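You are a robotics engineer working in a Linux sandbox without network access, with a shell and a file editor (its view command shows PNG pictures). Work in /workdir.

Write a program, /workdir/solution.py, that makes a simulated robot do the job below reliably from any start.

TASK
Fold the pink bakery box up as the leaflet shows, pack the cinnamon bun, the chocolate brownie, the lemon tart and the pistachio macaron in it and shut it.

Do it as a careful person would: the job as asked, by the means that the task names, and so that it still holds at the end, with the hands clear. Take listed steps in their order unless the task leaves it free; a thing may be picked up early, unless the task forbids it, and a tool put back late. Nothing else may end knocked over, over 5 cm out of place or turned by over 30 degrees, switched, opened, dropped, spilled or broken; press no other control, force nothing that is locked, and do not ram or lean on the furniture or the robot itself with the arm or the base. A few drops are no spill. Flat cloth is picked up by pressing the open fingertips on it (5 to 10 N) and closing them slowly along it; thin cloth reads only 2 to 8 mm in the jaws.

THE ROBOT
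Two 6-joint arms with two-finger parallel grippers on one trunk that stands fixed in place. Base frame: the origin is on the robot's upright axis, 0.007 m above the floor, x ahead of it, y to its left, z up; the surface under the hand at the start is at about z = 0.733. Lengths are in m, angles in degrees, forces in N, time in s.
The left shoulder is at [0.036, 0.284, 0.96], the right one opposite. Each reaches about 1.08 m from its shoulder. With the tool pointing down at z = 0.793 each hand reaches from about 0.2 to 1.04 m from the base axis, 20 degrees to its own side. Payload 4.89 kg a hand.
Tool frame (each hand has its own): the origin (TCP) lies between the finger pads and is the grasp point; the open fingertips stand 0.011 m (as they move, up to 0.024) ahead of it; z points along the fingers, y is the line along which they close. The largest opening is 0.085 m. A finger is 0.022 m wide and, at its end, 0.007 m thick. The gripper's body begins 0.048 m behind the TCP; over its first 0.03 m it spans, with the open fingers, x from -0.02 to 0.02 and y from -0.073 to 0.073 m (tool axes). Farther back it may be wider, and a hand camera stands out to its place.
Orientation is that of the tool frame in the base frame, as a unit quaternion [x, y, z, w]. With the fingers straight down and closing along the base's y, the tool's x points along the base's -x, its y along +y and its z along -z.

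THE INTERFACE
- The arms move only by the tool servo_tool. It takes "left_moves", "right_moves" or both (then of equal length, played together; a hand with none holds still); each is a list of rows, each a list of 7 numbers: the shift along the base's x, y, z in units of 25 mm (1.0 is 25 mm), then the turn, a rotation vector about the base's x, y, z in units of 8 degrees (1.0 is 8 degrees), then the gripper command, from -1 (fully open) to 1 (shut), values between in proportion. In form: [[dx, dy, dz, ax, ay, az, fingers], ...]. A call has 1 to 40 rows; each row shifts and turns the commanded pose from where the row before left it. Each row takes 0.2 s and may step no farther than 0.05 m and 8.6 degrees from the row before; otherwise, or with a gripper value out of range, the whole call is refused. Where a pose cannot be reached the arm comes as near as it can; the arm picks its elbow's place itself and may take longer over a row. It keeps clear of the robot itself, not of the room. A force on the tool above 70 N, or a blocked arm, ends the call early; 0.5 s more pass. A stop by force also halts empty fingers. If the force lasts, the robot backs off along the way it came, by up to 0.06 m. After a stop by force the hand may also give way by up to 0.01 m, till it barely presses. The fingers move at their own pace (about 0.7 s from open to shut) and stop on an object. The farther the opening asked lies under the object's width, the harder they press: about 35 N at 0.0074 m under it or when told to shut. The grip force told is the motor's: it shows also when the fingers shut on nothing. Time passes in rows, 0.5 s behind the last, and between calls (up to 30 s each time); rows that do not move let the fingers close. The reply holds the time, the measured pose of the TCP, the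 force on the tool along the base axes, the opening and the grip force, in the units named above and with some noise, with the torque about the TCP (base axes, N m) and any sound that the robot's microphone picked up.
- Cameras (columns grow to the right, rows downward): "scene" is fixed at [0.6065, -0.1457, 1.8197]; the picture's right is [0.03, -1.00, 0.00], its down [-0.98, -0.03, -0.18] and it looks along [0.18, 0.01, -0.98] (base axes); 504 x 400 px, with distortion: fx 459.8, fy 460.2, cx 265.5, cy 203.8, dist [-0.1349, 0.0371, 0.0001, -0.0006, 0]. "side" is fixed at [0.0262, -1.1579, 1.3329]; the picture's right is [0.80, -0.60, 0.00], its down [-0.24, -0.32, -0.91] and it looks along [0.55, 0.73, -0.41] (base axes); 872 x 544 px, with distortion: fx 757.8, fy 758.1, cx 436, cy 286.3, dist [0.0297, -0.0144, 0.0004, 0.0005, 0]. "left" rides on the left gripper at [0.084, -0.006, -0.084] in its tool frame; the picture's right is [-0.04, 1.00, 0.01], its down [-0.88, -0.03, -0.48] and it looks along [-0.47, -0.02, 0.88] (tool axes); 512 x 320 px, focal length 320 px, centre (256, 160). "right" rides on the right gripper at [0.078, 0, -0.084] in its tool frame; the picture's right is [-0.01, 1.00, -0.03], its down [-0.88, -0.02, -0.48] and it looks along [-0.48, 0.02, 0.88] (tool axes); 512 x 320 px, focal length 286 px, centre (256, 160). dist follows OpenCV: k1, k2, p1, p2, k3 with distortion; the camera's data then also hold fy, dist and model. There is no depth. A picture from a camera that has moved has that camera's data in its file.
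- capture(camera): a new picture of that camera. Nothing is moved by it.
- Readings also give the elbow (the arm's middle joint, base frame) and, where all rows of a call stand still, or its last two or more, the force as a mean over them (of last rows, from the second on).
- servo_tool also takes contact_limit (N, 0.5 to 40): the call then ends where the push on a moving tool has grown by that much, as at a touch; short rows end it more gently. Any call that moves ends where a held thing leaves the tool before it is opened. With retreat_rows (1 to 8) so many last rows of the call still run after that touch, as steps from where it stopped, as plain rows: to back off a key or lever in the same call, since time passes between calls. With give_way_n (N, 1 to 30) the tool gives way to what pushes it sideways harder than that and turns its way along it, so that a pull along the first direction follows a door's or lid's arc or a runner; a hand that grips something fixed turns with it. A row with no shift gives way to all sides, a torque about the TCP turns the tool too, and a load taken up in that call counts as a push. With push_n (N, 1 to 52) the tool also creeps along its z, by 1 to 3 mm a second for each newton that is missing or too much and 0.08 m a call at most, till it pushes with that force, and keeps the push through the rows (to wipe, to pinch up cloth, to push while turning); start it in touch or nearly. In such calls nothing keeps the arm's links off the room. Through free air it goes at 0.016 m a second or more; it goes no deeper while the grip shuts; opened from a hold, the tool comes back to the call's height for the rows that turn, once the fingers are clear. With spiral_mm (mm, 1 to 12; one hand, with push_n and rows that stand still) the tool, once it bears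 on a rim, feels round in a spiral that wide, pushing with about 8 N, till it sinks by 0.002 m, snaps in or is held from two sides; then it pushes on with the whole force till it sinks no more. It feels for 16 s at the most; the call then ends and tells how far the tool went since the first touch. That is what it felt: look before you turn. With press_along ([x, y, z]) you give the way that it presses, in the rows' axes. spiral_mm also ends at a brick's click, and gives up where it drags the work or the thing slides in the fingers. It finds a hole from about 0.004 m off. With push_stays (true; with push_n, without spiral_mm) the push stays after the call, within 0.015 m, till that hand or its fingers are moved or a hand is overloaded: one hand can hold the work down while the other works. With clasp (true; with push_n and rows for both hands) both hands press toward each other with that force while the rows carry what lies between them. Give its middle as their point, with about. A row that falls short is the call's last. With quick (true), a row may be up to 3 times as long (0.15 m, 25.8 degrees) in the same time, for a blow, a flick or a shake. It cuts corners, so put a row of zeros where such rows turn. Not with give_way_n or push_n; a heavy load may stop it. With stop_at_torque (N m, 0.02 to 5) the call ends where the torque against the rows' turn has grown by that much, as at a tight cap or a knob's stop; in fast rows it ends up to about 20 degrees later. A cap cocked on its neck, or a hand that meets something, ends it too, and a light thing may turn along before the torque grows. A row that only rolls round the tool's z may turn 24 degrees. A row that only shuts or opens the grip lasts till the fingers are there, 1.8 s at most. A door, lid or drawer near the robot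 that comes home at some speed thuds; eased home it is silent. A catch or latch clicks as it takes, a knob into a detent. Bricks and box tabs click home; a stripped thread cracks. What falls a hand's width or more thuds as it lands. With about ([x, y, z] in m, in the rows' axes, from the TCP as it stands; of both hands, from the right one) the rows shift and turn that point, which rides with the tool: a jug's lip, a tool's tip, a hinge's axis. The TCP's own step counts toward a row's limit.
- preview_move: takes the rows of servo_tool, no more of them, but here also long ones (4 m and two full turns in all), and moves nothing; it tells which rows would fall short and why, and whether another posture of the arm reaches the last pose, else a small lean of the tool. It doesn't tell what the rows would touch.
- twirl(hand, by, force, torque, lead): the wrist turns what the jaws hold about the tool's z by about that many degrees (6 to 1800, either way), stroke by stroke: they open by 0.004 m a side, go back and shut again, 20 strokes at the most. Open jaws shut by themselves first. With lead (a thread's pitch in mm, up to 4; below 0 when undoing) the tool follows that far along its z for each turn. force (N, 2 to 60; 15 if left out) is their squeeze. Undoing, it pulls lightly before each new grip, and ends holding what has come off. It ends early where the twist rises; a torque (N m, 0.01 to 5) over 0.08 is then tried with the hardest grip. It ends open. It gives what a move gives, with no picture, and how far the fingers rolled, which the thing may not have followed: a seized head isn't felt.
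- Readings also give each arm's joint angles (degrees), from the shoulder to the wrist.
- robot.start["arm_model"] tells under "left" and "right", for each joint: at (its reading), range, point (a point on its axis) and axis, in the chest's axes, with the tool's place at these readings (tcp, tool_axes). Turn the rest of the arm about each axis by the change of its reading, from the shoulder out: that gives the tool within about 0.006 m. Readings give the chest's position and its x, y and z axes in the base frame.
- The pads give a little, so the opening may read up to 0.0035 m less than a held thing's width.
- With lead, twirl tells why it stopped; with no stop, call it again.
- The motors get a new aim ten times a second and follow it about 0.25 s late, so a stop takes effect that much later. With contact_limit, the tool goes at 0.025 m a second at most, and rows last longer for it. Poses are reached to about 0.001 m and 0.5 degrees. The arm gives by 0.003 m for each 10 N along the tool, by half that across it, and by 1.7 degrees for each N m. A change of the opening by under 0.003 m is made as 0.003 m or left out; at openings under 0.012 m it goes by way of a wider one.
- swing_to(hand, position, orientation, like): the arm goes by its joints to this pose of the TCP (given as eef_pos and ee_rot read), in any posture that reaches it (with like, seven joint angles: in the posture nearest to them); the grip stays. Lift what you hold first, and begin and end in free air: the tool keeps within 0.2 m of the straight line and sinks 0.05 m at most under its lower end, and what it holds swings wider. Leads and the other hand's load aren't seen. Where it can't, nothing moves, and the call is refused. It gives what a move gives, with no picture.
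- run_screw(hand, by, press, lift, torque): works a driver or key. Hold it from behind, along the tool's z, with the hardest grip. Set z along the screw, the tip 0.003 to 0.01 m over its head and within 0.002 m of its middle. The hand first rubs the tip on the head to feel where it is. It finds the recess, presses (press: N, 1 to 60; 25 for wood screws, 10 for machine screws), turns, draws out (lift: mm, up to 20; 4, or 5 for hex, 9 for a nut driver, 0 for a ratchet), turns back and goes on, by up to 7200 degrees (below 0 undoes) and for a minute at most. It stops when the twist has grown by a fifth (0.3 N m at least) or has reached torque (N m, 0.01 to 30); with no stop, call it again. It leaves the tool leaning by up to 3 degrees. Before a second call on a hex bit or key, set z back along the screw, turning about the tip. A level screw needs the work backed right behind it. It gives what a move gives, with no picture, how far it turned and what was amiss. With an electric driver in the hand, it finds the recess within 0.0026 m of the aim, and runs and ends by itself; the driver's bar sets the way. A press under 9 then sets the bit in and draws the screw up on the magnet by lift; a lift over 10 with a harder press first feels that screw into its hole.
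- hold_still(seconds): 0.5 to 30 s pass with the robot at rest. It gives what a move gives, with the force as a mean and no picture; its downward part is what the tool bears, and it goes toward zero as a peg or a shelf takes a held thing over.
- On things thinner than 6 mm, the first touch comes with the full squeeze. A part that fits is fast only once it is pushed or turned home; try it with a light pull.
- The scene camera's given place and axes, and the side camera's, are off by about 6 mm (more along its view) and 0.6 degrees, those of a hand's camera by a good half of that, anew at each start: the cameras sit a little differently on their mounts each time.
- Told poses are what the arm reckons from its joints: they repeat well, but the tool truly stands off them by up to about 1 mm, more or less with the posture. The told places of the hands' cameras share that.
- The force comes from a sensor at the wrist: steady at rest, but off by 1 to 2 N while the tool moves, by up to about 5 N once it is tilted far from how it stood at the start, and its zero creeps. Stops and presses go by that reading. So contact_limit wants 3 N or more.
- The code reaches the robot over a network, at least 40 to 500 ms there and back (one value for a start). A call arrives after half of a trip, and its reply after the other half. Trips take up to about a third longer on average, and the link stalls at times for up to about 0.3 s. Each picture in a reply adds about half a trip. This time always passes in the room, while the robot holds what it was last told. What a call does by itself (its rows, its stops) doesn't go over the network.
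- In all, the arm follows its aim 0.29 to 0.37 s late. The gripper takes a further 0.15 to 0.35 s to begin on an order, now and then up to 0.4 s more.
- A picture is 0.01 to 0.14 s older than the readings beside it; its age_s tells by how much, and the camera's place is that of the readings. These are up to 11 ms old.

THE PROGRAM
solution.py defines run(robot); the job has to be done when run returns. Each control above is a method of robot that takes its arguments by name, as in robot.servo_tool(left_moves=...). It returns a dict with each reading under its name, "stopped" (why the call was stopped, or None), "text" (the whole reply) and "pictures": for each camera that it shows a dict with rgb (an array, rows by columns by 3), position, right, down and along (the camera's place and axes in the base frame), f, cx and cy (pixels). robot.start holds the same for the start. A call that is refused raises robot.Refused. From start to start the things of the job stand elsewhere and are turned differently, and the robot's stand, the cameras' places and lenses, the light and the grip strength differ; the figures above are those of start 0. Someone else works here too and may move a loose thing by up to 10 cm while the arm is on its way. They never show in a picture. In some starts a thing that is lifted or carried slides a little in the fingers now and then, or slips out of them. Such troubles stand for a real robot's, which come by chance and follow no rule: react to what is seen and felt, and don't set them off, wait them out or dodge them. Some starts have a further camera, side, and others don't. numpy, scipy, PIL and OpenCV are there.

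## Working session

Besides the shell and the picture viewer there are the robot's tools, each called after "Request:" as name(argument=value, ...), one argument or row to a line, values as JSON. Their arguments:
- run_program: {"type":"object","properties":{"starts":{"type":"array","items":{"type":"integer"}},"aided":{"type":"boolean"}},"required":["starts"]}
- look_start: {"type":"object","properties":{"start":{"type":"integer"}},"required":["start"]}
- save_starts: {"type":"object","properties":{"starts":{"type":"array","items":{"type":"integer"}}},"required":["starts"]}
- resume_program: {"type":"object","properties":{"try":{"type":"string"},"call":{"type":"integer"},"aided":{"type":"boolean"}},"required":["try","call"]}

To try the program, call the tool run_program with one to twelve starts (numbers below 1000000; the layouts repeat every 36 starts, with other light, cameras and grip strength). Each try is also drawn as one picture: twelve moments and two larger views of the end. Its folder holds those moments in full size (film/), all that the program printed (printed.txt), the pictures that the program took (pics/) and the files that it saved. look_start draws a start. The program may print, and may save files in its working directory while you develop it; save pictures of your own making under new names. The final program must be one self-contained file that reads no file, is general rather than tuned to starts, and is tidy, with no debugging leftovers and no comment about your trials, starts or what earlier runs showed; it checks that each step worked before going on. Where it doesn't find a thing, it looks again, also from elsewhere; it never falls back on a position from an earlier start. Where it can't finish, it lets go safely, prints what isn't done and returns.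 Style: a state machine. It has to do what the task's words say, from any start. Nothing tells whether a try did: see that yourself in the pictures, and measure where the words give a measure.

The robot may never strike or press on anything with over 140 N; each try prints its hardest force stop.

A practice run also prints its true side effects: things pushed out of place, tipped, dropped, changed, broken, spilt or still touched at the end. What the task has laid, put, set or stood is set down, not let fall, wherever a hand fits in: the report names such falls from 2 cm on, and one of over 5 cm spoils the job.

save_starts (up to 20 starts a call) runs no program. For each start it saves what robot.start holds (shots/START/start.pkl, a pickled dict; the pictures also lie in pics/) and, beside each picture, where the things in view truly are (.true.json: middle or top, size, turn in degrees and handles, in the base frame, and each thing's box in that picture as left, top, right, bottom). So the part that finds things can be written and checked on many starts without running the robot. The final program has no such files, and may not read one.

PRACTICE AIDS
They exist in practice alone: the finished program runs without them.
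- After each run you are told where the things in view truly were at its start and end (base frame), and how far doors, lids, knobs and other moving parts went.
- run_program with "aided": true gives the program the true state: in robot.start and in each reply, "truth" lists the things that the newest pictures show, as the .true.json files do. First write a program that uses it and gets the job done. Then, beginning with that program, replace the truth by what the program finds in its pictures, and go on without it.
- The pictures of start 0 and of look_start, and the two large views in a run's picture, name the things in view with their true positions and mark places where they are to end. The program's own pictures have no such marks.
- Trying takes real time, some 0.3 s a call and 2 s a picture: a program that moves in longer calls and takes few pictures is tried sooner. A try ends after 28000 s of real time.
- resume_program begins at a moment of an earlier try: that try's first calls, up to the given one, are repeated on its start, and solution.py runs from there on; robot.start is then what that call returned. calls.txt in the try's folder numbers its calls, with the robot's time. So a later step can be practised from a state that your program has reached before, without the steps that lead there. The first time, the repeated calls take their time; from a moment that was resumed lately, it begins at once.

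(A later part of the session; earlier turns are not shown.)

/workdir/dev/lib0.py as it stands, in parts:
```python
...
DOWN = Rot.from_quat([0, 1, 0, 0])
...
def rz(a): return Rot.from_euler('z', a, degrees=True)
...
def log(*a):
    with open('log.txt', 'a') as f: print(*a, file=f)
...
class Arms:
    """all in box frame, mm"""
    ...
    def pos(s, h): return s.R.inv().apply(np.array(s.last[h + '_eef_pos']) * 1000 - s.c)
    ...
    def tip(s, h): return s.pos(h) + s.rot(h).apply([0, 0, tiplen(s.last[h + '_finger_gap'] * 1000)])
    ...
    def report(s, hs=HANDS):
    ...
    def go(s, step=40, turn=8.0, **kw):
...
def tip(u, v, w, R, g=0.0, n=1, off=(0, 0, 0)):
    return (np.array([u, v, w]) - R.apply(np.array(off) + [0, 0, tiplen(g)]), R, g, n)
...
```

```bash
cd /workdir; ls; ls dev; cat dev/lib0.py; cat dev/lg.sh
```

```text
dev
pics
runs
shots
solution.py
start0
v
e1.py
e2.py
e3.py
e4.py
e5.py
e6.py
e7.py
lay.py
lg.sh
lib0.py
mont.py
rect.py
import numpy as np, cv2, pickle, os, time
from scipy.spatial.transform import Rotation as Rot
np.set_printoptions(precision=1, suppress=True, linewidth=200)
HANDS = ('left', 'right')
DOWN = Rot.from_quat([0, 1, 0, 0])
def rx(a): return Rot.from_euler('x', a, degrees=True)
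def ry(a): return Rot.from_euler('y', a, degrees=True)
def rz(a): return Rot.from_euler('z', a, degrees=True)
def sind(a): return np.sin(np.radians(a))
def cosd(a): return np.cos(np.radians(a))
def log(*a):
    with open('log.txt', 'a') as f: print(*a, file=f)
def tiplen(g): return 10.6 - 43.4 + np.sqrt(57.15**2 - (g / 2 - 5.3)**2)
AB = {'right side':'RS','left side':'LS','right front ear':'RFE','left front ear':'LFE','right back ear':'RBE','left back ear':'LBE','front wall':'FW','wall top':'WT','inner wall':'IW','back wall':'BW','lid':'LID','lid flap':'FLAP','right lid wing':'RW','left lid wing':'LW'}
class Arms:
    """all in box frame, mm"""
    def __init__(s, robot, c, yaw, resume=None):
        s.robot = robot; s.last = robot.start; s.n = 0; s.t0=time.time()
        s.c = np.array(c, float) * 1000; s.R = rz(yaw)
        s.cmd = {h: (s.pos(h), s.rot(h), 85.0) for h in HANDS}
        if resume:
            s.cmd = pickle.load(open(f'/workdir/runs/{resume[0]}/st{resume[1]}.pkl', 'rb')); s.n = resume[1]
    def pos(s, h): return s.R.inv().apply(np.array(s.last[h + '_eef_pos']) * 1000 - s.c)
    def rot(s, h): return s.R.inv() * Rot.from_quat(s.last[h + '_ee_rot'])
    def force(s, h): return s.R.inv().apply(np.array(s.last[h + '_wrist_force']))
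    def tip(s, h): return s.pos(h) + s.rot(h).apply([0, 0, tiplen(s.last[h + '_finger_gap'] * 1000)])
    def path(s, h, wps, step, turn):
        p, r, g = s.cmd[h]; out = []
        for w in wps:
            q = p if w[0] is None else np.array(w[0], float); t = r if w[1] is None else w[1]
            g2 = g if len(w) < 3 or w[2] is None else w[2]
            rv = (t * r.inv()).as_rotvec(degrees=True)
            n = max(1, int(np.ceil(np.linalg.norm(q - p) / step)), int(np.ceil(np.linalg.norm(rv) / turn)))
            if len(w) > 3: n = max(n, w[3])
            for i in range(1, n + 1):
                out.append((p + (q - p) * i / n, Rot.from_rotvec(rv * i / n, degrees=True) * r, g + (g2 - g) * i / n))
            p, r, g = q, t, g2
        return out
    def report(s, hs=HANDS):
        r = s.last; s.n += 1
        pickle.dump(s.cmd, open(f'st{s.n}.pkl', 'wb'))
        T = s.T = {t['name']: t for t in r.get('truth', [])}
        b = T.get('pink bakery box')
        s.ang = {AB[n[16:]]: t['now'] for n, t in sorted(T.items()) if 'now' in t and n[16:] in AB}
        extra = [f'{k}={v}' for k, v in r.items() if 'sound' in k or 'hear' in k]
        log(f"#{s.n} t{r['clock']}", *[f"{h[0].upper()}{s.tip(h)} F{s.force(h)} g{r[h+'_finger_gap']*1000:.1f}/{r[h+'_finger_force']:.0f}" for h in hs], (r['stopped'] or '')[:90], *extra,
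            '|', b and f"{s.R.inv().apply(np.array(b['centre'])*1000-s.c).round()} {b['yaw']} {b['tilt']}", ' '.join(f'{k}{v:.0f}' for k, v in s.ang.items() if abs(v) > .4))
    def go(s, step=40, turn=8.0, **kw):
        P = {h: s.path(h, kw.pop(h), step, turn) for h in HANDS if h in kw}
        n = max(len(r) for r in P.values())
        for h in P: P[h] += [P[h][-1]] * (n - len(P[h]))
        for i in range(0, n, 40):
            rows = {}; seq = {}
            for h in P:
                seq[h] = q = [s.cmd[h]] + P[h][i:i + 40]
                rows[h + '_moves'] = [[float(x) for x in (*s.R.apply(b[0] - a[0]) / 25, *s.R.apply((b[1] * a[1].inv()).as_rotvec(degrees=True)) / 8, np.clip(1 - 2 * b[2] / 85, -1, 1))] for a, b in zip(q, q[1:])]
            s.last = s.robot.servo_tool(**rows, **kw)
            for h in P:
                s.cmd[h] = seq[h][-1]
                if s.last['stopped']:
                    m = s.pos(h); best = None
                    for a, b in zip(seq[h], seq[h][1:]):
                        d = b[0] - a[0]; t = np.clip((m - a[0]) @ d / max(d @ d, 1e-9), 0, 1); p = a[0] + t * d
                        e = np.linalg.norm(p - m)
                        if best is None or e < best[0]: best = (e, (p, Rot.from_rotvec((b[1] * a[1].inv()).as_rotvec() * t) * a[1], b[2]))
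                    s.cmd[h] = best[1]
            s.report()
            if s.last['stopped']: break
        return s.last
    def rel(s, h, d, n=1, g=None): return (s.cmd[h][0] + d, None, g, n)
    def wait(s, t): s.last = s.robot.hold_still(seconds=t); s.report()
    def cap(s, *cams):
        for cam in cams:
            r = s.robot.capture(camera=cam); s.n += 1
            pickle.dump(s.cmd, open(f'st{s.n}.pkl', 'wb'))
            cv2.imwrite(f'c{s.n:03d}_{cam}.png', r['pictures'][cam]['rgb'][..., ::-1])
        log(f'#{s.n} cap', cams, f'real {time.time()-s.t0:.0f}')
        return r
def tip(u, v, w, R, g=0.0, n=1, off=(0, 0, 0)):
    return (np.array([u, v, w]) - R.apply(np.array(off) + [0, 0, tiplen(g)]), R, g, n)
def lean(az, t):
    """wrist leans toward azimuth az by t degrees"""
    return Rot.from_rotvec(np.array([-sind(az), cosd(az), 0]) * t, degrees=True)
def sync(A, h): A.cmd[h] = (A.pos(h), A.cmd[h][1], A.cmd[h][2])
def hold(A, h, u, v, w, R, F=30, g=0):
    A.go(**{h: [tip(u, v, w + 70, R, g), tip(u, v, w + 6, R, g, n=4)]})
    A.go(**{h: [A.rel(h, [0, 0, -10], 3), (None, None, None, 4)]}, push_n=F, push_stays=True, press_along=[0, 0, -1])
def unhold(A, h, up=90):
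    A.go(**{h: [A.rel(h, [0, 0, up], 4)]}); log('resync', A.pos(h) - A.cmd[h][0]); sync(A, h)
#!/bin/bash
cd /workdir; date; D=$(ls -d runs/* | tail -1); echo $D; sed 's/  */ /g; s/\[ /[/g; s/\. /  /g; s/  */ /g; s/\.\]/]/g' $D/log.txt | if [ "$1" = R ]; then sed -E 's/L\[[^R]*R\[/R[/'; elif [ "$1" = L ]; then sed -E 's/ R\[[^g]*g[^ ]*//'; else cat; fi
```

```bash
cd /workdir; cat dev/e7.py; echo ------; cat dev/e5.py; echo -----; dev/lg.sh L | head -40; cat runs/012_start6/calls.txt | head -20
```

```text
def flap(A, name, c, az, r0, tests):
    h='right'; g=85; n=np.array([cosd(az),sind(az),0])
    R0=rz(90)*DOWN if az in (0,180) else DOWN
    R = lean(az,4)*R0; off=(0,42.5*np.sign(R0.apply([0,1,0])@n),0)
    P=lambda d,w,k=1: tip(c[0]+d*n[0],c[1]+d*n[1],w,R,g,n=k,off=off)
    A.go(right=[P(r0+8,80),P(r0+8,5,4)])
    A.go(right=[P(r0+8,-5)],step=1.5,contact_limit=3); z=A.tip(h)[2]-3.0; sync(A,h)
    d=r0+1; F=12
    A.go(right=[P(d,z-0.3)],step=3)
    for i in range(7):
        e=min(2.5,(F-A.force(h)@n)*0.3)
        if e<0.5: break
        d-=e; A.go(right=[P(d,z-0.3)])
    m=(A.tip(h)-[*c,0])@n+42.4; log('edge',d,m,z)
    A.go(right=[P(d-r0*(1-cosd(a)),z+r0*sind(a)) for a in (3,6,10,15,20,25,30,35,40,45)])
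    A.go(right=[P(m+4,30,2),P(m+4,z+2,3)])
    A.go(right=[P(m-1-r0*(1-cosd(a)),z+r0*sind(a)-12) for a in (18,24,30,36,42,48,54,60,70,80,90)])
    r=r0-10
    def Q(th): return P(m-r0+r*cosd(th)+1.5*sind(th),z+1.5+r*sind(th)-1.5*cosd(th))
    for th,t in tests:
        A.go(right=[Q(a) for a in np.linspace(90,th,int((th-90)/12)+2)],step=15)
        if t: A.wait(t)
        A.go(right=[Q(a) for a in np.linspace(th,90,int((th-90)/20)+2)]+[P(40,r-4,4)])
    A.go(right=[P(45,90)])
def run(robot):
    T={t['name'][16:]:t for t in robot.start['truth']}
    A = Arms(robot, [0.753,-0.085,0.7485], 1)
    RL = lean(135,25)*rz(45)*DOWN
    hold(A,'left',-20,-170,6,RL,35)
    flap(A,'LW',(82,-265),0,46,[(130,0),(130,30),(130,30),(150,0),(170,0)])
    flap(A,'FLAP',(0,-318),-90,47,[(150,0),(176,0),(176,10)])
------
def side(A, s, v1=35, v2=-10):
    h='right'; z=-0.4; g=85
    R = lean(90-90*s,4)*rz(90)*DOWN; off=(0,-s*42.5,0)
    P=lambda d,v,w,n=1: tip(s*d,v,w,R,g,n=n,off=off)
    A.go(right=[P(148,v1,80),P(148,v1,6,4),P(148,v1,z-0.3,3)])
    d=141; F=12
    A.go(right=[P(d,v1,z-0.3)],step=3)
    for i in range(6):
        e=min(2.5,(F-s*A.force(h)[0])*0.25)
        if e<0.4: break
        d-=e; A.go(right=[P(d,v1,z-0.3)])
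    m=s*A.tip(h)[0]+42.4; log('edge',d,m)
    A.go(right=[P(d-53.5*(1-cosd(a)),v1,z+53.5*sind(a)) for a in (3,6,10,15,20)])
    A.go(right=[P(d-53.5*(1-cosd(a))+0.5,v1,z+53.5*sind(a)) for a in (25,30,34,38)])
    A.go(right=[P(m+4,v1,30,2),P(m+4,v1,3,3)])
    A.go(right=[P(m-1-53.5*(1-cosd(a)),v1,z+53.5*sind(a)-12) for a in (18,24,30,36,42,48,54,60)])
    A.go(right=[P(m-1-53.5*(1-cosd(a)),v1,z+53.5*sind(a)-12) for a in (67,74,82,90)])
    A.go(right=[P(m-25,v1,40),P(m-25,v2,40,2)])
    for th in (110,116,122):
        A.go(right=[P(m-53.5+1.5/sind(th)+38.5*cosd(th)/sind(th),v2,40)],step=8)
        A.go(right=[P(m-35,v2,40)],step=12)
        if A.ang['RS' if s<0 else 'LS']>88: break
    A.go(right=[P(m-35,v2,80)])
def ear(A,h,su,sv,R,end=115):
    def P(a,z=30,r=42,c=12): return tip(su*(86.5-r*sind(a)+c*cosd(a)),sv*(88+r*cosd(a)+c*sind(a)),z,R)
    A.go(**{h:[P(-20,80),P(-20)]})
    A.go(**{h:[P(a) for a in np.linspace(0,60,5)]})
    A.go(**{h:[P(a) for a in np.linspace(75,end,4)]})
    A.go(**{h:[P(a) for a in (95,75)]+[P(75,80)]})
def run(robot):
    A = Arms(robot, [0.749,-0.244,0.733], -12.75)
    RL = lean(135,25)*rz(45)*DOWN
    hold(A,'left',0,112,6,RL,35)
    side(A,-1); side(A,1)
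    A.cap('side','left')
    ear(A,'right',1,-1,DOWN); ear(A,'right',-1,-1,DOWN)
    unhold(A,'left',30); hold(A,'left',-20,180,6,lean(135,15)*rz(45)*DOWN,25)
    ear(A,'right',1,1,lean(-90,10)*DOWN)
    A.cap('side','left')
    hold(A,'right',0,-30,5,lean(-90,15)*DOWN,30)
    unhold(A,'left')
    ear(A,'left',-1,1,RL)
    A.cap('side','left','right')
-----
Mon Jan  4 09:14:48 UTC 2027
runs/012_start6
#1 t4.0 L[-35.9 -3.8 117.6] F[-0.5 0.5 -1 ] g18.4/0 | [0 0 2] -179.0 0 
#2 t5.7 L[-36.2 -3.4 110.7] F[-0.4 0.5 -1.3] g0.0/30 | [0 0 2] -179.0 0 
#3 t10.1 L[-36.4 -3.5 96.3] F[0.1 0.5 -0.8] g0.0/30 | [0 0 2] -179.0 0 
#4 t12.3 L[-36.3 -3.5 96.3] F[0 0.4 -0.9] g0.0/30 stopped in row 6 (right hand): the force on the tool changed by as much as was asked; the | [0 0 2] -179.0 0 
#5 t14.1 L[-36.3 -3.5 96.3] F[-0.1 0.5 -0.8] g0.0/30 | [0 0 2] -179.0 0 
#6 t15.3 L[-36.3 -3.5 96.3] F[-0.1 0.5 -1 ] g0.0/30 | [-1 0 2] -179.0 0 
#7 t16.6 L[-36.3 -3.6 96.3] F[-0.1 0.6 -1 ] g0.0/30 | [-2 0 2] -179.0 0 
#8 t17.9 L[-36.3 -3.5 96.3] F[0.1 0.5 -0.8] g0.0/30 | [-3 1 2] -180.0 0 
#9 t19.3 L[-36.3 -3.6 96.3] F[0 0.1 -1.1] g0.0/30 | [-4 1 2] -180.0 0 
#10 t20.5 L[-36.3 -3.5 96.3] F[-0.1 0.6 -0.8] g0.0/30 | [-5 1 2] 180.0 0 
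#11 t21.9 L[-36.3 -3.5 96.3] F[-0.2 0.4 -1 ] g0.0/30 | [-6 1 2] 179.0 0 
#12 t23.2 L[-36.3 -3.6 96.3] F[0 0.5 -0.7] g0.0/29 | [-6 2 2] 179.0 0 
edge 29.5 29.479448519852944 0.7248746069296104
#13 t26.5 L[-36.4 -3.6 96.2] F[-0.2 0.2 -1 ] g0.0/30 | [-7 2 2] 179.0 0 
#14 t28.6 L[-36.3 -3.6 96.3] F[-0.1 0.6 -1 ] g0.0/30 | [-7 2 2] 179.0 0 
#15 t31.8 L[-36.3 -3.6 96.3] F[-0.2 0.5 -0.9] g0.0/30 | [-7 2 2] 179.0 0 
#16 t33.9 L[-36.4 -3.6 96.2] F[-0.2 0.5 -0.9] g0.0/30 | [-7 2 2] 179.0 0 
#17 t36.6 L[-36.3 -3.4 96.3] F[-0.1 0.6 -1.1] g0.0/30 | [-7 2 2] 179.0 0 
#18 t39.3 L[-36.4 -3.5 96.3] F[-0.3 0.8 -0.7] g0.0/30 | [-7 2 2] 179.0 0 
#19 t70.2 L[-36.4 -3.5 96.2] F[-0.2 0.6 -0.6] g0.0/30 | [-7 2 2] 179.0 0 
#20 t72.9 L[-36.3 -3.4 96.3] F[-0.2 0.7 -0.6] g0.0/30 | [-7 2 2] 179.0 0 
#21 t75.7 L[-36.4 -3.6 96.2] F[-0.3 0.4 -0.8] g0.0/30 | [-7 2 2] 179.0 0 
#22 t106.7 L[-36.4 -3.6 96.3] F[-0.2 0.5 -0.8] g0.0/30 | [-7 2 2] 179.0 0 
#23 t109.3 L[-36.3 -3.4 96.3] F[0 0.6 -0.9] g0.0/30 | [-7 2 2] 179.0 0 
#24 t112.6 L[-36.4 -3.6 96.3] F[0.1 0.9 -0.7] g0.0/30 | [-7 2 2] 179.0 0 
#25 t115.4 L[-36.3 -3.5 96.3] F[0.3 0.7 -0.8] g0.0/30 | [-7 2 2] 179.0 0 
#26 t118.8 L[-36.4 -3.6 96.3] F[-0.2 0.6 -0.7] g0.0/30 | [-7 2 2] 179.0 0 
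#27 t121.8 L[-36.3 -3.5 96.3] F[0.2 1 -0.7] g0.0/30 | [-7 2 2] 179.0 0 
#28 t123.5 L[-36.3 -3.6 96.1] F[-0.3 0.8 -0.7] g0.0/30 | [-7 2 2] 179.0 0 
#29 t127.8 L[-36.3 -3.4 96.3] F[-0.1 0.5 -0.9] g0.0/30 | [-7 2 2] 179.0 0 
#30 t129.9 L[-36.3 -3.5 96.3] F[-0.3 0.7 -1.1] g0.0/30 stopped in row 6 (right hand): the force on the tool changed by as much as was asked; the | [-7 2 2] 179.0 0 
#31 t131.8 L[-36.3 -3.5 96.3] F[-0.2 0.6 -1.1] g0.0/30 | [-7 2 2] 179.0 0 
#32 t133.1 L[-36.3 -3.5 96.3] F[0.2 0.6 -0.9] g0.0/29 | [-7 2 2] 179.0 0 
#33 t134.4 L[-36.3 -3.6 96.3] F[0 0.6 -0.9] g0.0/30 | [-7 2 2] 179.0 0 
#34 t135.6 L[-36.3 -3.5 96.3] F[0.1 0.4 -1 ] g0.0/30 | [-7 4 2] 179.0 0 
#35 t136.9 L[-36.4 -3.5 96.3] F[-0.1 0.3 -1 ] g0.0/30 | [-7 6 2] 179.0 0 
#36 t138.3 L[-36.4 -3.6 96.3] F[-0.1 0.6 -0.8] g0.0/29 | [-7 9 2] 179.0 0 
#37 t139.6 L[-36.4 -3.5 96.3] F[0 0.6 -0.9] g0.0/30 | [-8 10 2] 179.0 0 
1 4.0 s servo_tool
2 5.7 s servo_tool
3 10.1 s servo_tool
4 12.3 s servo_tool
5 14.1 s servo_tool
6 15.3 s servo_tool
7 16.6 s servo_tool
8 17.9 s servo_tool
9 19.3 s servo_tool
10 20.5 s servo_tool
11 21.9 s servo_tool
12 23.2 s servo_tool
13 26.5 s servo_tool
14 28.6 s servo_tool
15 31.8 s servo_tool
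16 33.9 s servo_tool
17 36.6 s servo_tool
18 39.3 s servo_tool
19 70.2 s hold_still
20 72.9 s servo_tool
```

View /workdir/start0/pics/000_side.png

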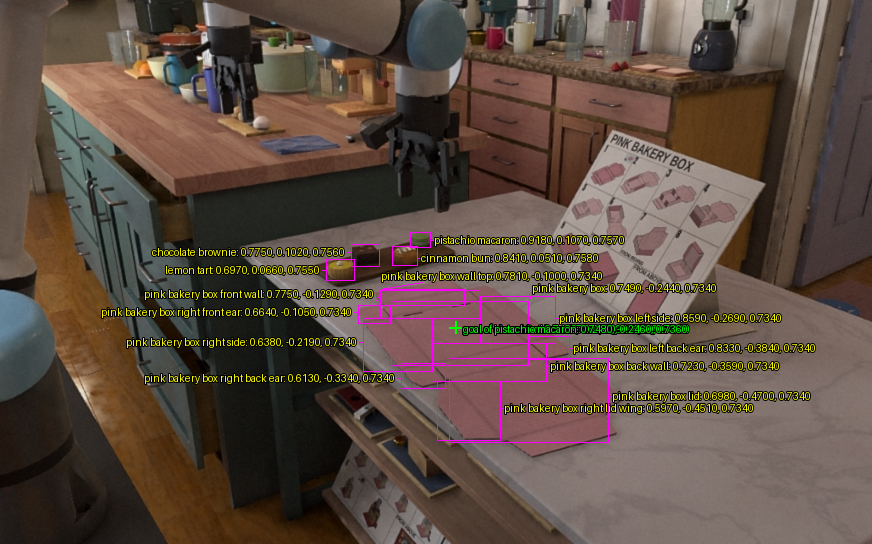

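```bash
cd /workdir; ls v | head -80; ls runs/012_start6 runs/012_start6/film; cat dev/mont.py dev/rect.py dev/lay.py
```

```text
a.png
b.png
c.png
runs/012_start6:
calls.txt
film
film.png
log.txt
pics
printed.txt
solution.py
st1.pkl
st10.pkl
st11.pkl
st12.pkl
st13.pkl
st14.pkl
st15.pkl
st16.pkl
st17.pkl
st18.pkl
st19.pkl
st2.pkl
st20.pkl
st21.pkl
st22.pkl
st23.pkl
st24.pkl
st25.pkl
st26.pkl
st27.pkl
st28.pkl
st29.pkl
st3.pkl
st30.pkl
st31.pkl
st32.pkl
st33.pkl
st34.pkl
st35.pkl
st36.pkl
st37.pkl
st38.pkl
st39.pkl
st4.pkl
st40.pkl
st41.pkl
st42.pkl
st43.pkl
st44.pkl
st45.pkl
st46.pkl
st47.pkl
st48.pkl
st49.pkl
st5.pkl
st6.pkl
st7.pkl
st8.pkl
st9.pkl

runs/012_start6/film:
00_0s.png
01_12s.png
02_18s.png
03_29s.png
04_39s.png
05_76s.png
06_107s.png
07_119s.png
08_136s.png
09_152s.png
10_161s.png
11_181s.png
import sys,cv2,numpy as np,glob,os
def mont(files,cols,scale,out,flip=True):
    ims=[]
    for f in files:
        a=cv2.imread(f)
        if flip and ('_left' in f or '_right' in f): a=np.ascontiguousarray(a[::-1,::-1])
        W,H=int(512*scale),int(320*scale)
        k=min(W/a.shape[1],H/a.shape[0])
        a=cv2.resize(a,None,fx=k,fy=k,interpolation=cv2.INTER_CUBIC if k>1 else cv2.INTER_AREA)
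        b=np.zeros((H,W,3),np.uint8); b[:a.shape[0],:a.shape[1]]=a[:H,:W]
        cv2.putText(b,os.path.basename(f)[:-4],(3,14),0,0.5,(0,255,255),1); ims.append(b)
    while len(ims)%cols: ims.append(ims[0]*0)
    cv2.imwrite(out,np.vstack([np.hstack(ims[i:i+cols]) for i in range(0,len(ims),cols)]))
if __name__=='__main__':
    mont(sys.argv[4:],int(sys.argv[2]),float(sys.argv[3]),sys.argv[1])
import json,cv2,numpy as np
from scipy.spatial.transform import Rotation as Rot
def load(f):
    c=json.load(open(f[:-4]+'.json')); c['rgb']=cv2.imread(f)[...,::-1].copy()
    for k in ('position','right','down','along'): c[k]=np.array(c[k])
    return c
def project(c,P):
    d=P-c['position']; z=d@c['along']; x=d@c['right']/z; y=d@c['down']/z
    if 'dist' in c:
        k1,k2,p1,p2,k3=c['dist']; r=x*x+y*y; g=1+r*(k1+r*(k2+r*k3))
        x,y=x*g+2*p1*x*y+p2*(r+2*x*x), y*g+p1*(r+2*y*y)+2*p2*x*y
    return np.stack([c['f']*x+c['cx'],c.get('fy',c['f'])*y+c['cy']],-1)
if __name__=='__main__':
    R=Rot.from_euler('z',-12.75,degrees=True)
    out=[]
    for f,(v0,v1) in (('009',(220,20)),('011',(20,-180)),('014',(-180,-380))):
        c=load(f'runs/003_start0/pics/{f}_right.png')
        V,U=np.meshgrid(np.arange(v0,v1,-1/3),np.arange(150,-150,-1/3))
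        P=R.apply(np.stack([U,V,U*0+3],-1).reshape(-1,3)/1000)+[0.749,-0.244,0.733]
        uv=project(c,P).reshape(U.shape+(2,)).astype(np.float32)
        out.append(cv2.remap(c['rgb'],uv[...,0],uv[...,1],cv2.INTER_CUBIC)[...,::-1])
    a=np.hstack(out).copy(); b=a.copy()
    for v in range(220,-380,-20):
        x=(220-v)*3; cv2.line(b,(x,0),(x,900),(255,255,0),1); cv2.putText(a,str(v),(x,12),0,0.4,(0,255,255))
    for u in range(140,-150,-20):
        y=(150-u)*3; cv2.line(b,(0,y),(1800,y),(255,255,0),1); cv2.putText(a,str(u),(0,y),0,0.4,(0,255,255))
    cv2.imwrite('v/a.png',cv2.addWeighted(a,1.2,b,0.15,0))
import sys; sys.path.insert(0,'dev')
from rect import *
def truth(i):
    T={}
    for c in ['scene','side','left','right']:
        try:
            for t in json.load(open(f'/workdir/shots/{i}/pics/000_{c}.true.json'))['things']: T[t['name']]=t
        except FileNotFoundError: pass
    return T
if __name__=='__main__':
  ims=[]
  for i in range(36):
    c=load(f'shots/{i}/pics/000_scene.png'); T=truth(i); z=T['pink bakery box']['centre'][2]
    k=1/3.5*1000
    Y,X=np.meshgrid(np.arange(0.4,-0.8,-1/k),np.arange(1.25,0.5,-1/k))
    uv=project(c,np.stack([X,Y,X*0+z],-1)).astype(np.float32)
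    a=cv2.remap(c['rgb'],uv[...,0],uv[...,1],cv2.INTER_LINEAR)[...,::-1].copy()
    for y,col in ((0.42,(255,255,0)),(-0.42,(0,255,0))):
        cv2.circle(a,(int((0.4-y)*k),int((1.25-0.06)*k)),int(0.91*k),col,1)
    cv2.putText(a,str(i),(5,20),0,0.7,(0,255,255),2); ims.append(a)
  cv2.imwrite('v/c.png',np.vstack([np.hstack(ims[6*r:6*r+6]) for r in range(6)]))
```

```bash
cd /workdir; ls runs; ls runs/003_start0/pics | head -40; cat runs/012_start6/printed.txt | tail -5
```

```text
003_start0
004_start0
005_start0
006_start0
007_start0
008_start0
009_start0
010_start0
011_start0
012_start6
000_left.json
000_left.png
000_right.json
000_right.png
000_scene.json
000_scene.png
000_side.json
000_side.png
002_right.json
002_right.png
004_right.json
004_right.png
007_right.json
007_right.png
009_right.json
009_right.png
011_right.json
011_right.png
014_right.json
014_right.png
016_right.json
016_right.png
017_side.json
017_side.png
020_right.json
020_right.png
022_right.json
022_right.png
```

```bash
cd /workdir; python3 dev/mont.py v/a.png 3 1.2 runs/003_start0/pics/0{02,04,07,09,11,14,16,20,22}_right.png
```

```text
(no output)
```

View /workdir/v/a.png

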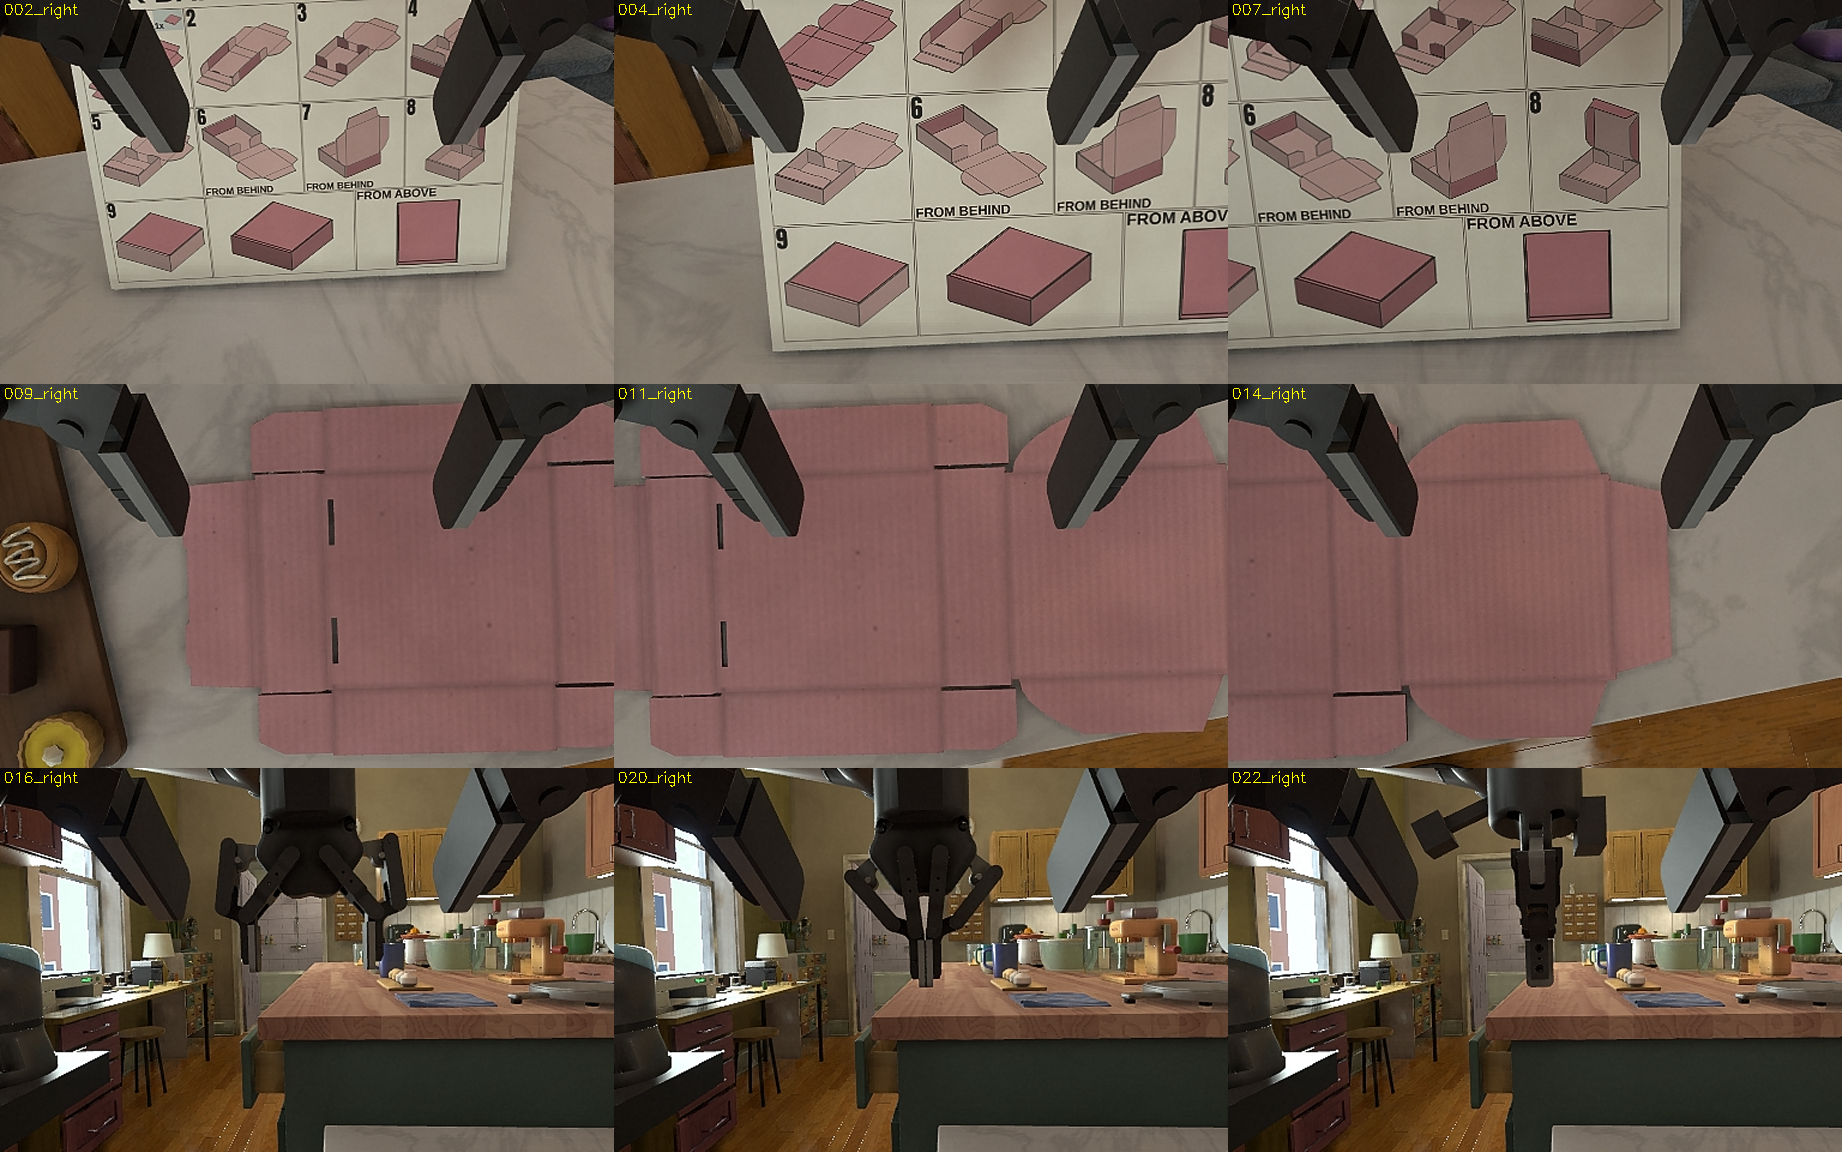

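```bash
cd /workdir/dev; python3 - <<'E'
s=open('lib0.py').read()
s=s.replace("""            s.report()
            if s.last['stopped']: break""","""            s.report()
            if not s.last['stopped'] and not kw.get('push_n'):
                for h in P:
                    e = np.linalg.norm(s.pos(h) - s.cmd[h][0])
                    if e > 8: log('  SHORT', h, round(e), s.last['text'][:400].replace('\\n', ' '))
            if 'ound' in s.last['text'] or 'lick' in s.last['text']: log('  TEXT', [l for l in s.last['text'].split('\\n') if 'ound' in l or 'lick' in l])
            if s.last['stopped']: break""")
s+='''
def frame(robot):
    T = {t['name']: t for t in robot.start['truth']}
    b = T['pink bakery box']; c = np.array(b['centre']) - [0, 0, 0.0015]
    return c, (b['yaw'] + 360) % 360 - 180
'''
open('lib0.py','w').write(s)
s=open('e7.py').read()
s=s.replace("A = Arms(robot, [0.753,-0.085,0.7485], 1)","A = Arms(robot, *frame(robot))\n    A.go(right=[tip(90,-300,200,rz(90)*DOWN,85)])")
s=s.replace("[(130,0),(130,30),(130,30),(150,0),(170,0)]","[(130,0),(130,30),(150,0),(170,0)]")
open('e7.py','w').write(s)
E
cat lib0.py e7.py > ../solution.py
```

```text
(no output)
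```

Request:
run_program(
  starts=[6,42],
  aided=true,
)

```text
start 6: the program ran to its end; ended at 139 s after 40 calls; force stops 0; side effects: bakebox lid is still touched; picture: runs/013_start6/film.png
truly, at the start (base frame, m): pink bakery box middle [0.753, -0.085, 0.75], turned -179.0 degrees; cinnamon bun middle [0.639, 0.193, 0.775], turned 178.0 degrees; pink bakery box inside top [0.753, -0.087, 0.752], turned -179.0 degrees; chocolate brownie middle [0.874, 0.217, 0.773], turned 161.0 degrees; lemon tart middle [0.802, 0.215, 0.772], turned 42.0 degrees; pistachio macaron middle [0.743, 0.247, 0.773], turned -29.0 degrees; pink bakery box right side middle [0.64, -0.088, 0.75], turned to 0.0 degrees (shut 90.0, open 0.0); pink bakery box right back ear middle [0.643, -0.206, 0.75], turned to 0.0 degrees (shut 90.0, open 0.0); dish cloth middle [0.781, 0.678, 0.91], its own corners [[0.7, 0.743, 0.91], [0.701, 0.74, 0.911], [0.852, 0.747, 0.911], [0.851, 0.748, 0.91]], 52% lying open; pink bakery box back wall middle [0.756, -0.204, 0.75], turned to -0.0 degrees (shut 90.0, open 0.0); pink bakery box right front ear middle [0.637, 0.029, 0.75], turned to -0.0 degrees (shut 90.0, open 0.0); pink bakery box right lid wing middle [0.656, -0.323, 0.75], turned to 0.0 degrees (shut 90.0, open 0.0); pink bakery box front wall middle [0.75, 0.033, 0.75], turned to -0.0 degrees (shut 90.0, open 0.0); pink bakery box lid middle [0.759, -0.317, 0.75], turned to 0.0 degrees (shut 90.0, open 0.0); pink bakery box wall top middle [0.749, 0.063, 0.75], turned to -0.0 degrees (shut 90.0, open 0.0); pink bakery box left side middle [0.866, -0.082, 0.75], turned to 0.0 degrees (shut 90.0, open 0.0)
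truly, at the end (base frame, m): pink bakery box middle [0.754, -0.086, 0.75], turned -179.0 degrees; cinnamon bun middle [0.639, 0.193, 0.775], turned 178.0 degrees; pink bakery box inside top [0.755, -0.088, 0.752], turned -179.0 degrees; chocolate brownie middle [0.874, 0.217, 0.773], turned 161.0 degrees; lemon tart middle [0.802, 0.215, 0.772], turned 42.0 degrees; pistachio macaron middle [0.743, 0.247, 0.773], turned -29.0 degrees; pink bakery box back wall middle [0.757, -0.205, 0.75], turned to -0.1 degrees (shut 90.0, open 0.0); pink bakery box lid middle [0.759, -0.318, 0.75], turned to 0.1 degrees (shut 90.0, open 0.0); pink bakery box lid flap middle [0.76, -0.399, 0.772], turned to 103.3 degrees (shut 90.0, open 0.0); pink bakery box right back ear middle [0.644, -0.206, 0.75], turned to -0.0 degrees (shut 90.0, open 0.0); pink bakery box right lid wing middle [0.656, -0.323, 0.75], turned to 0.2 degrees (shut 90.0, open 0.0); pink bakery box left lid wing middle [0.841, -0.32, 0.771], turned to 91.1 degrees (shut 90.0, open 0.0); pink bakery box left back ear middle [0.87, -0.202, 0.75], turned to -0.0 degrees (shut 90.0, open 0.0); pink bakery box right side middle [0.641, -0.089, 0.75], turned to 0.0 degrees (shut 90.0, open 0.0); pink bakery box left side middle [0.868, -0.084, 0.75], turned to -0.0 degrees (shut 90.0, open 0.0); red slider middle [0.803, -0.224, 0.522], turned -87.0 degrees
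truly, parts that move: pink bakery box right side turns from 90 (shut) to 0 (open) degrees: 0 at the start, 0 to 0 on the way, 0 at the end; pink bakery box right back ear turns from 90 (shut) to 0 (open) degrees: 0 at the start, 0 to 0 on the way, -0 at the end; pink bakery box back wall turns from 90 (shut) to 0 (open) degrees: -0 at the start, -0.1 to -0 on the way, -0.1 at the end; pink bakery box right front ear turns from 90 (shut) to 0 (open) degrees: -0 at the start, -0 to -0 on the way, -0 at the end; pink bakery box right lid wing turns from 90 (shut) to 0 (open) degrees: 0 at the start, 0 to 0.2 on the way, 0.2 at the end; pink bakery box front wall turns from 90 (shut) to 0 (open) degrees: -0 at the start, -0 to -0 on the way, -0 at the end; pink bakery box lid turns from 90 (shut) to 0 (open) degrees: 0 at the start, 0 to 0.1 on the way, 0.1 at the end; pink bakery box wall top turns from 90 (shut) to 0 (open) degrees: -0 at the start, -0 to -0 on the way, -0 at the end

start 42: the program ran to its end; ended at 119 s after 40 calls; force stops 0; side effects: bakebox lid is still touched; picture: runs/013_start42/film.png
truly, at the start (base frame, m): pink bakery box middle [0.753, -0.085, 0.75], turned -179.0 degrees; cinnamon bun middle [0.639, 0.193, 0.775], turned 178.0 degrees; pink bakery box inside top [0.753, -0.087, 0.752], turned -179.0 degrees; chocolate brownie middle [0.874, 0.217, 0.773], turned 161.0 degrees; lemon tart middle [0.802, 0.215, 0.772], turned 42.0 degrees; pistachio macaron middle [0.743, 0.247, 0.773], turned -29.0 degrees; pink bakery box right back ear middle [0.643, -0.206, 0.75], turned to 0.0 degrees (shut 90.0, open 0.0); pink bakery box right side middle [0.64, -0.088, 0.75], turned to 0.0 degrees (shut 90.0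, open 0.0); pink bakery box right lid wing middle [0.656, -0.323, 0.75], turned to 0.0 degrees (shut 90.0, open 0.0); pink bakery box back wall middle [0.756, -0.204, 0.75], turned to -0.0 degrees (shut 90.0, open 0.0); pink bakery box lid middle [0.759, -0.317, 0.75], turned to 0.0 degrees (shut 90.0, open 0.0); pink bakery box right front ear middle [0.637, 0.029, 0.75], turned to -0.0 degrees (shut 90.0, open 0.0); pink bakery box left back ear middle [0.869, -0.2, 0.75], turned to 0.0 degrees (shut 90.0, open 0.0); pink bakery box lid flap middle [0.761, -0.425, 0.75], turned to 0.0 degrees (shut 90.0, open 0.0); pink bakery box left lid wing middle [0.861, -0.317, 0.75], turned to 0.0 degrees (shut 90.0, open 0.0); pink bakery box front wall middle [0.75, 0.033, 0.75], turned to -0.0 degrees (shut 90.0, open 0.0)
truly, at the end (base frame, m): pink bakery box middle [0.754, -0.086, 0.75], turned -179.0 degrees; cinnamon bun middle [0.639, 0.193, 0.775], turned 178.0 degrees; pink bakery box inside top [0.755, -0.088, 0.752], turned -179.0 degrees; chocolate brownie middle [0.874, 0.217, 0.773], turned 161.0 degrees; lemon tart middle [0.802, 0.215, 0.772], turned 42.0 degrees; pistachio macaron middle [0.743, 0.247, 0.773], turned -29.0 degrees; pink bakery box back wall middle [0.757, -0.205, 0.75], turned to -0.0 degrees (shut 90.0, open 0.0); pink bakery box lid middle [0.759, -0.318, 0.75], turned to 0.1 degrees (shut 90.0, open 0.0); pink bakery box lid flap middle [0.76, -0.399, 0.772], turned to 103.2 degrees (shut 90.0, open 0.0); pink bakery box right back ear middle [0.644, -0.206, 0.75], turned to -0.0 degrees (shut 90.0, open 0.0); pink bakery box right lid wing middle [0.656, -0.323, 0.75], turned to 0.2 degrees (shut 90.0, open 0.0); pink bakery box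 left lid wing middle [0.841, -0.32, 0.771], turned to 87.7 degrees (shut 90.0, open 0.0); pink bakery box left back ear middle [0.87, -0.202, 0.75], turned to -0.0 degrees (shut 90.0, open 0.0); pink bakery box right side middle [0.641, -0.088, 0.75], turned to 0.0 degrees (shut 90.0, open 0.0); pink bakery box left side middle [0.868, -0.084, 0.75], turned to -0.0 degrees (shut 90.0, open 0.0); pink bakery box front wall middle [0.752, 0.032, 0.75], turned to 0.0 degrees (shut 90.0, open 0.0)
truly, parts that move: pink bakery box right back ear turns from 90 (shut) to 0 (open) degrees: 0 at the start, 0 to 0 on the way, -0 at the end; pink bakery box right side turns from 90 (shut) to 0 (open) degrees: 0 at the start, 0 to 0 on the way, 0 at the end; pink bakery box right lid wing turns from 90 (shut) to 0 (open) degrees: 0 at the start, 0 to 0.2 on the way, 0.2 at the end; pink bakery box back wall turns from 90 (shut) to 0 (open) degrees: -0 at the start, -0 to -0 on the way, -0 at the end; pink bakery box lid turns from 90 (shut) to 0 (open) degrees: 0 at the start, 0 to 0.1 on the way, 0.1 at the end; pink bakery box right front ear turns from 90 (shut) to 0 (open) degrees: -0 at the start, -0 to -0 on the way, -0 at the end; pink bakery box left back ear turns from 90 (shut) to 0 (open) degrees: 0 at the start, 0 to 0 on the way, -0 at the end; pink bakery box lid flap turns from 90 (shut) to 0 (open) degrees: 0 at the start, 0 to 171.8 on the way, 103.2 at the end
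```

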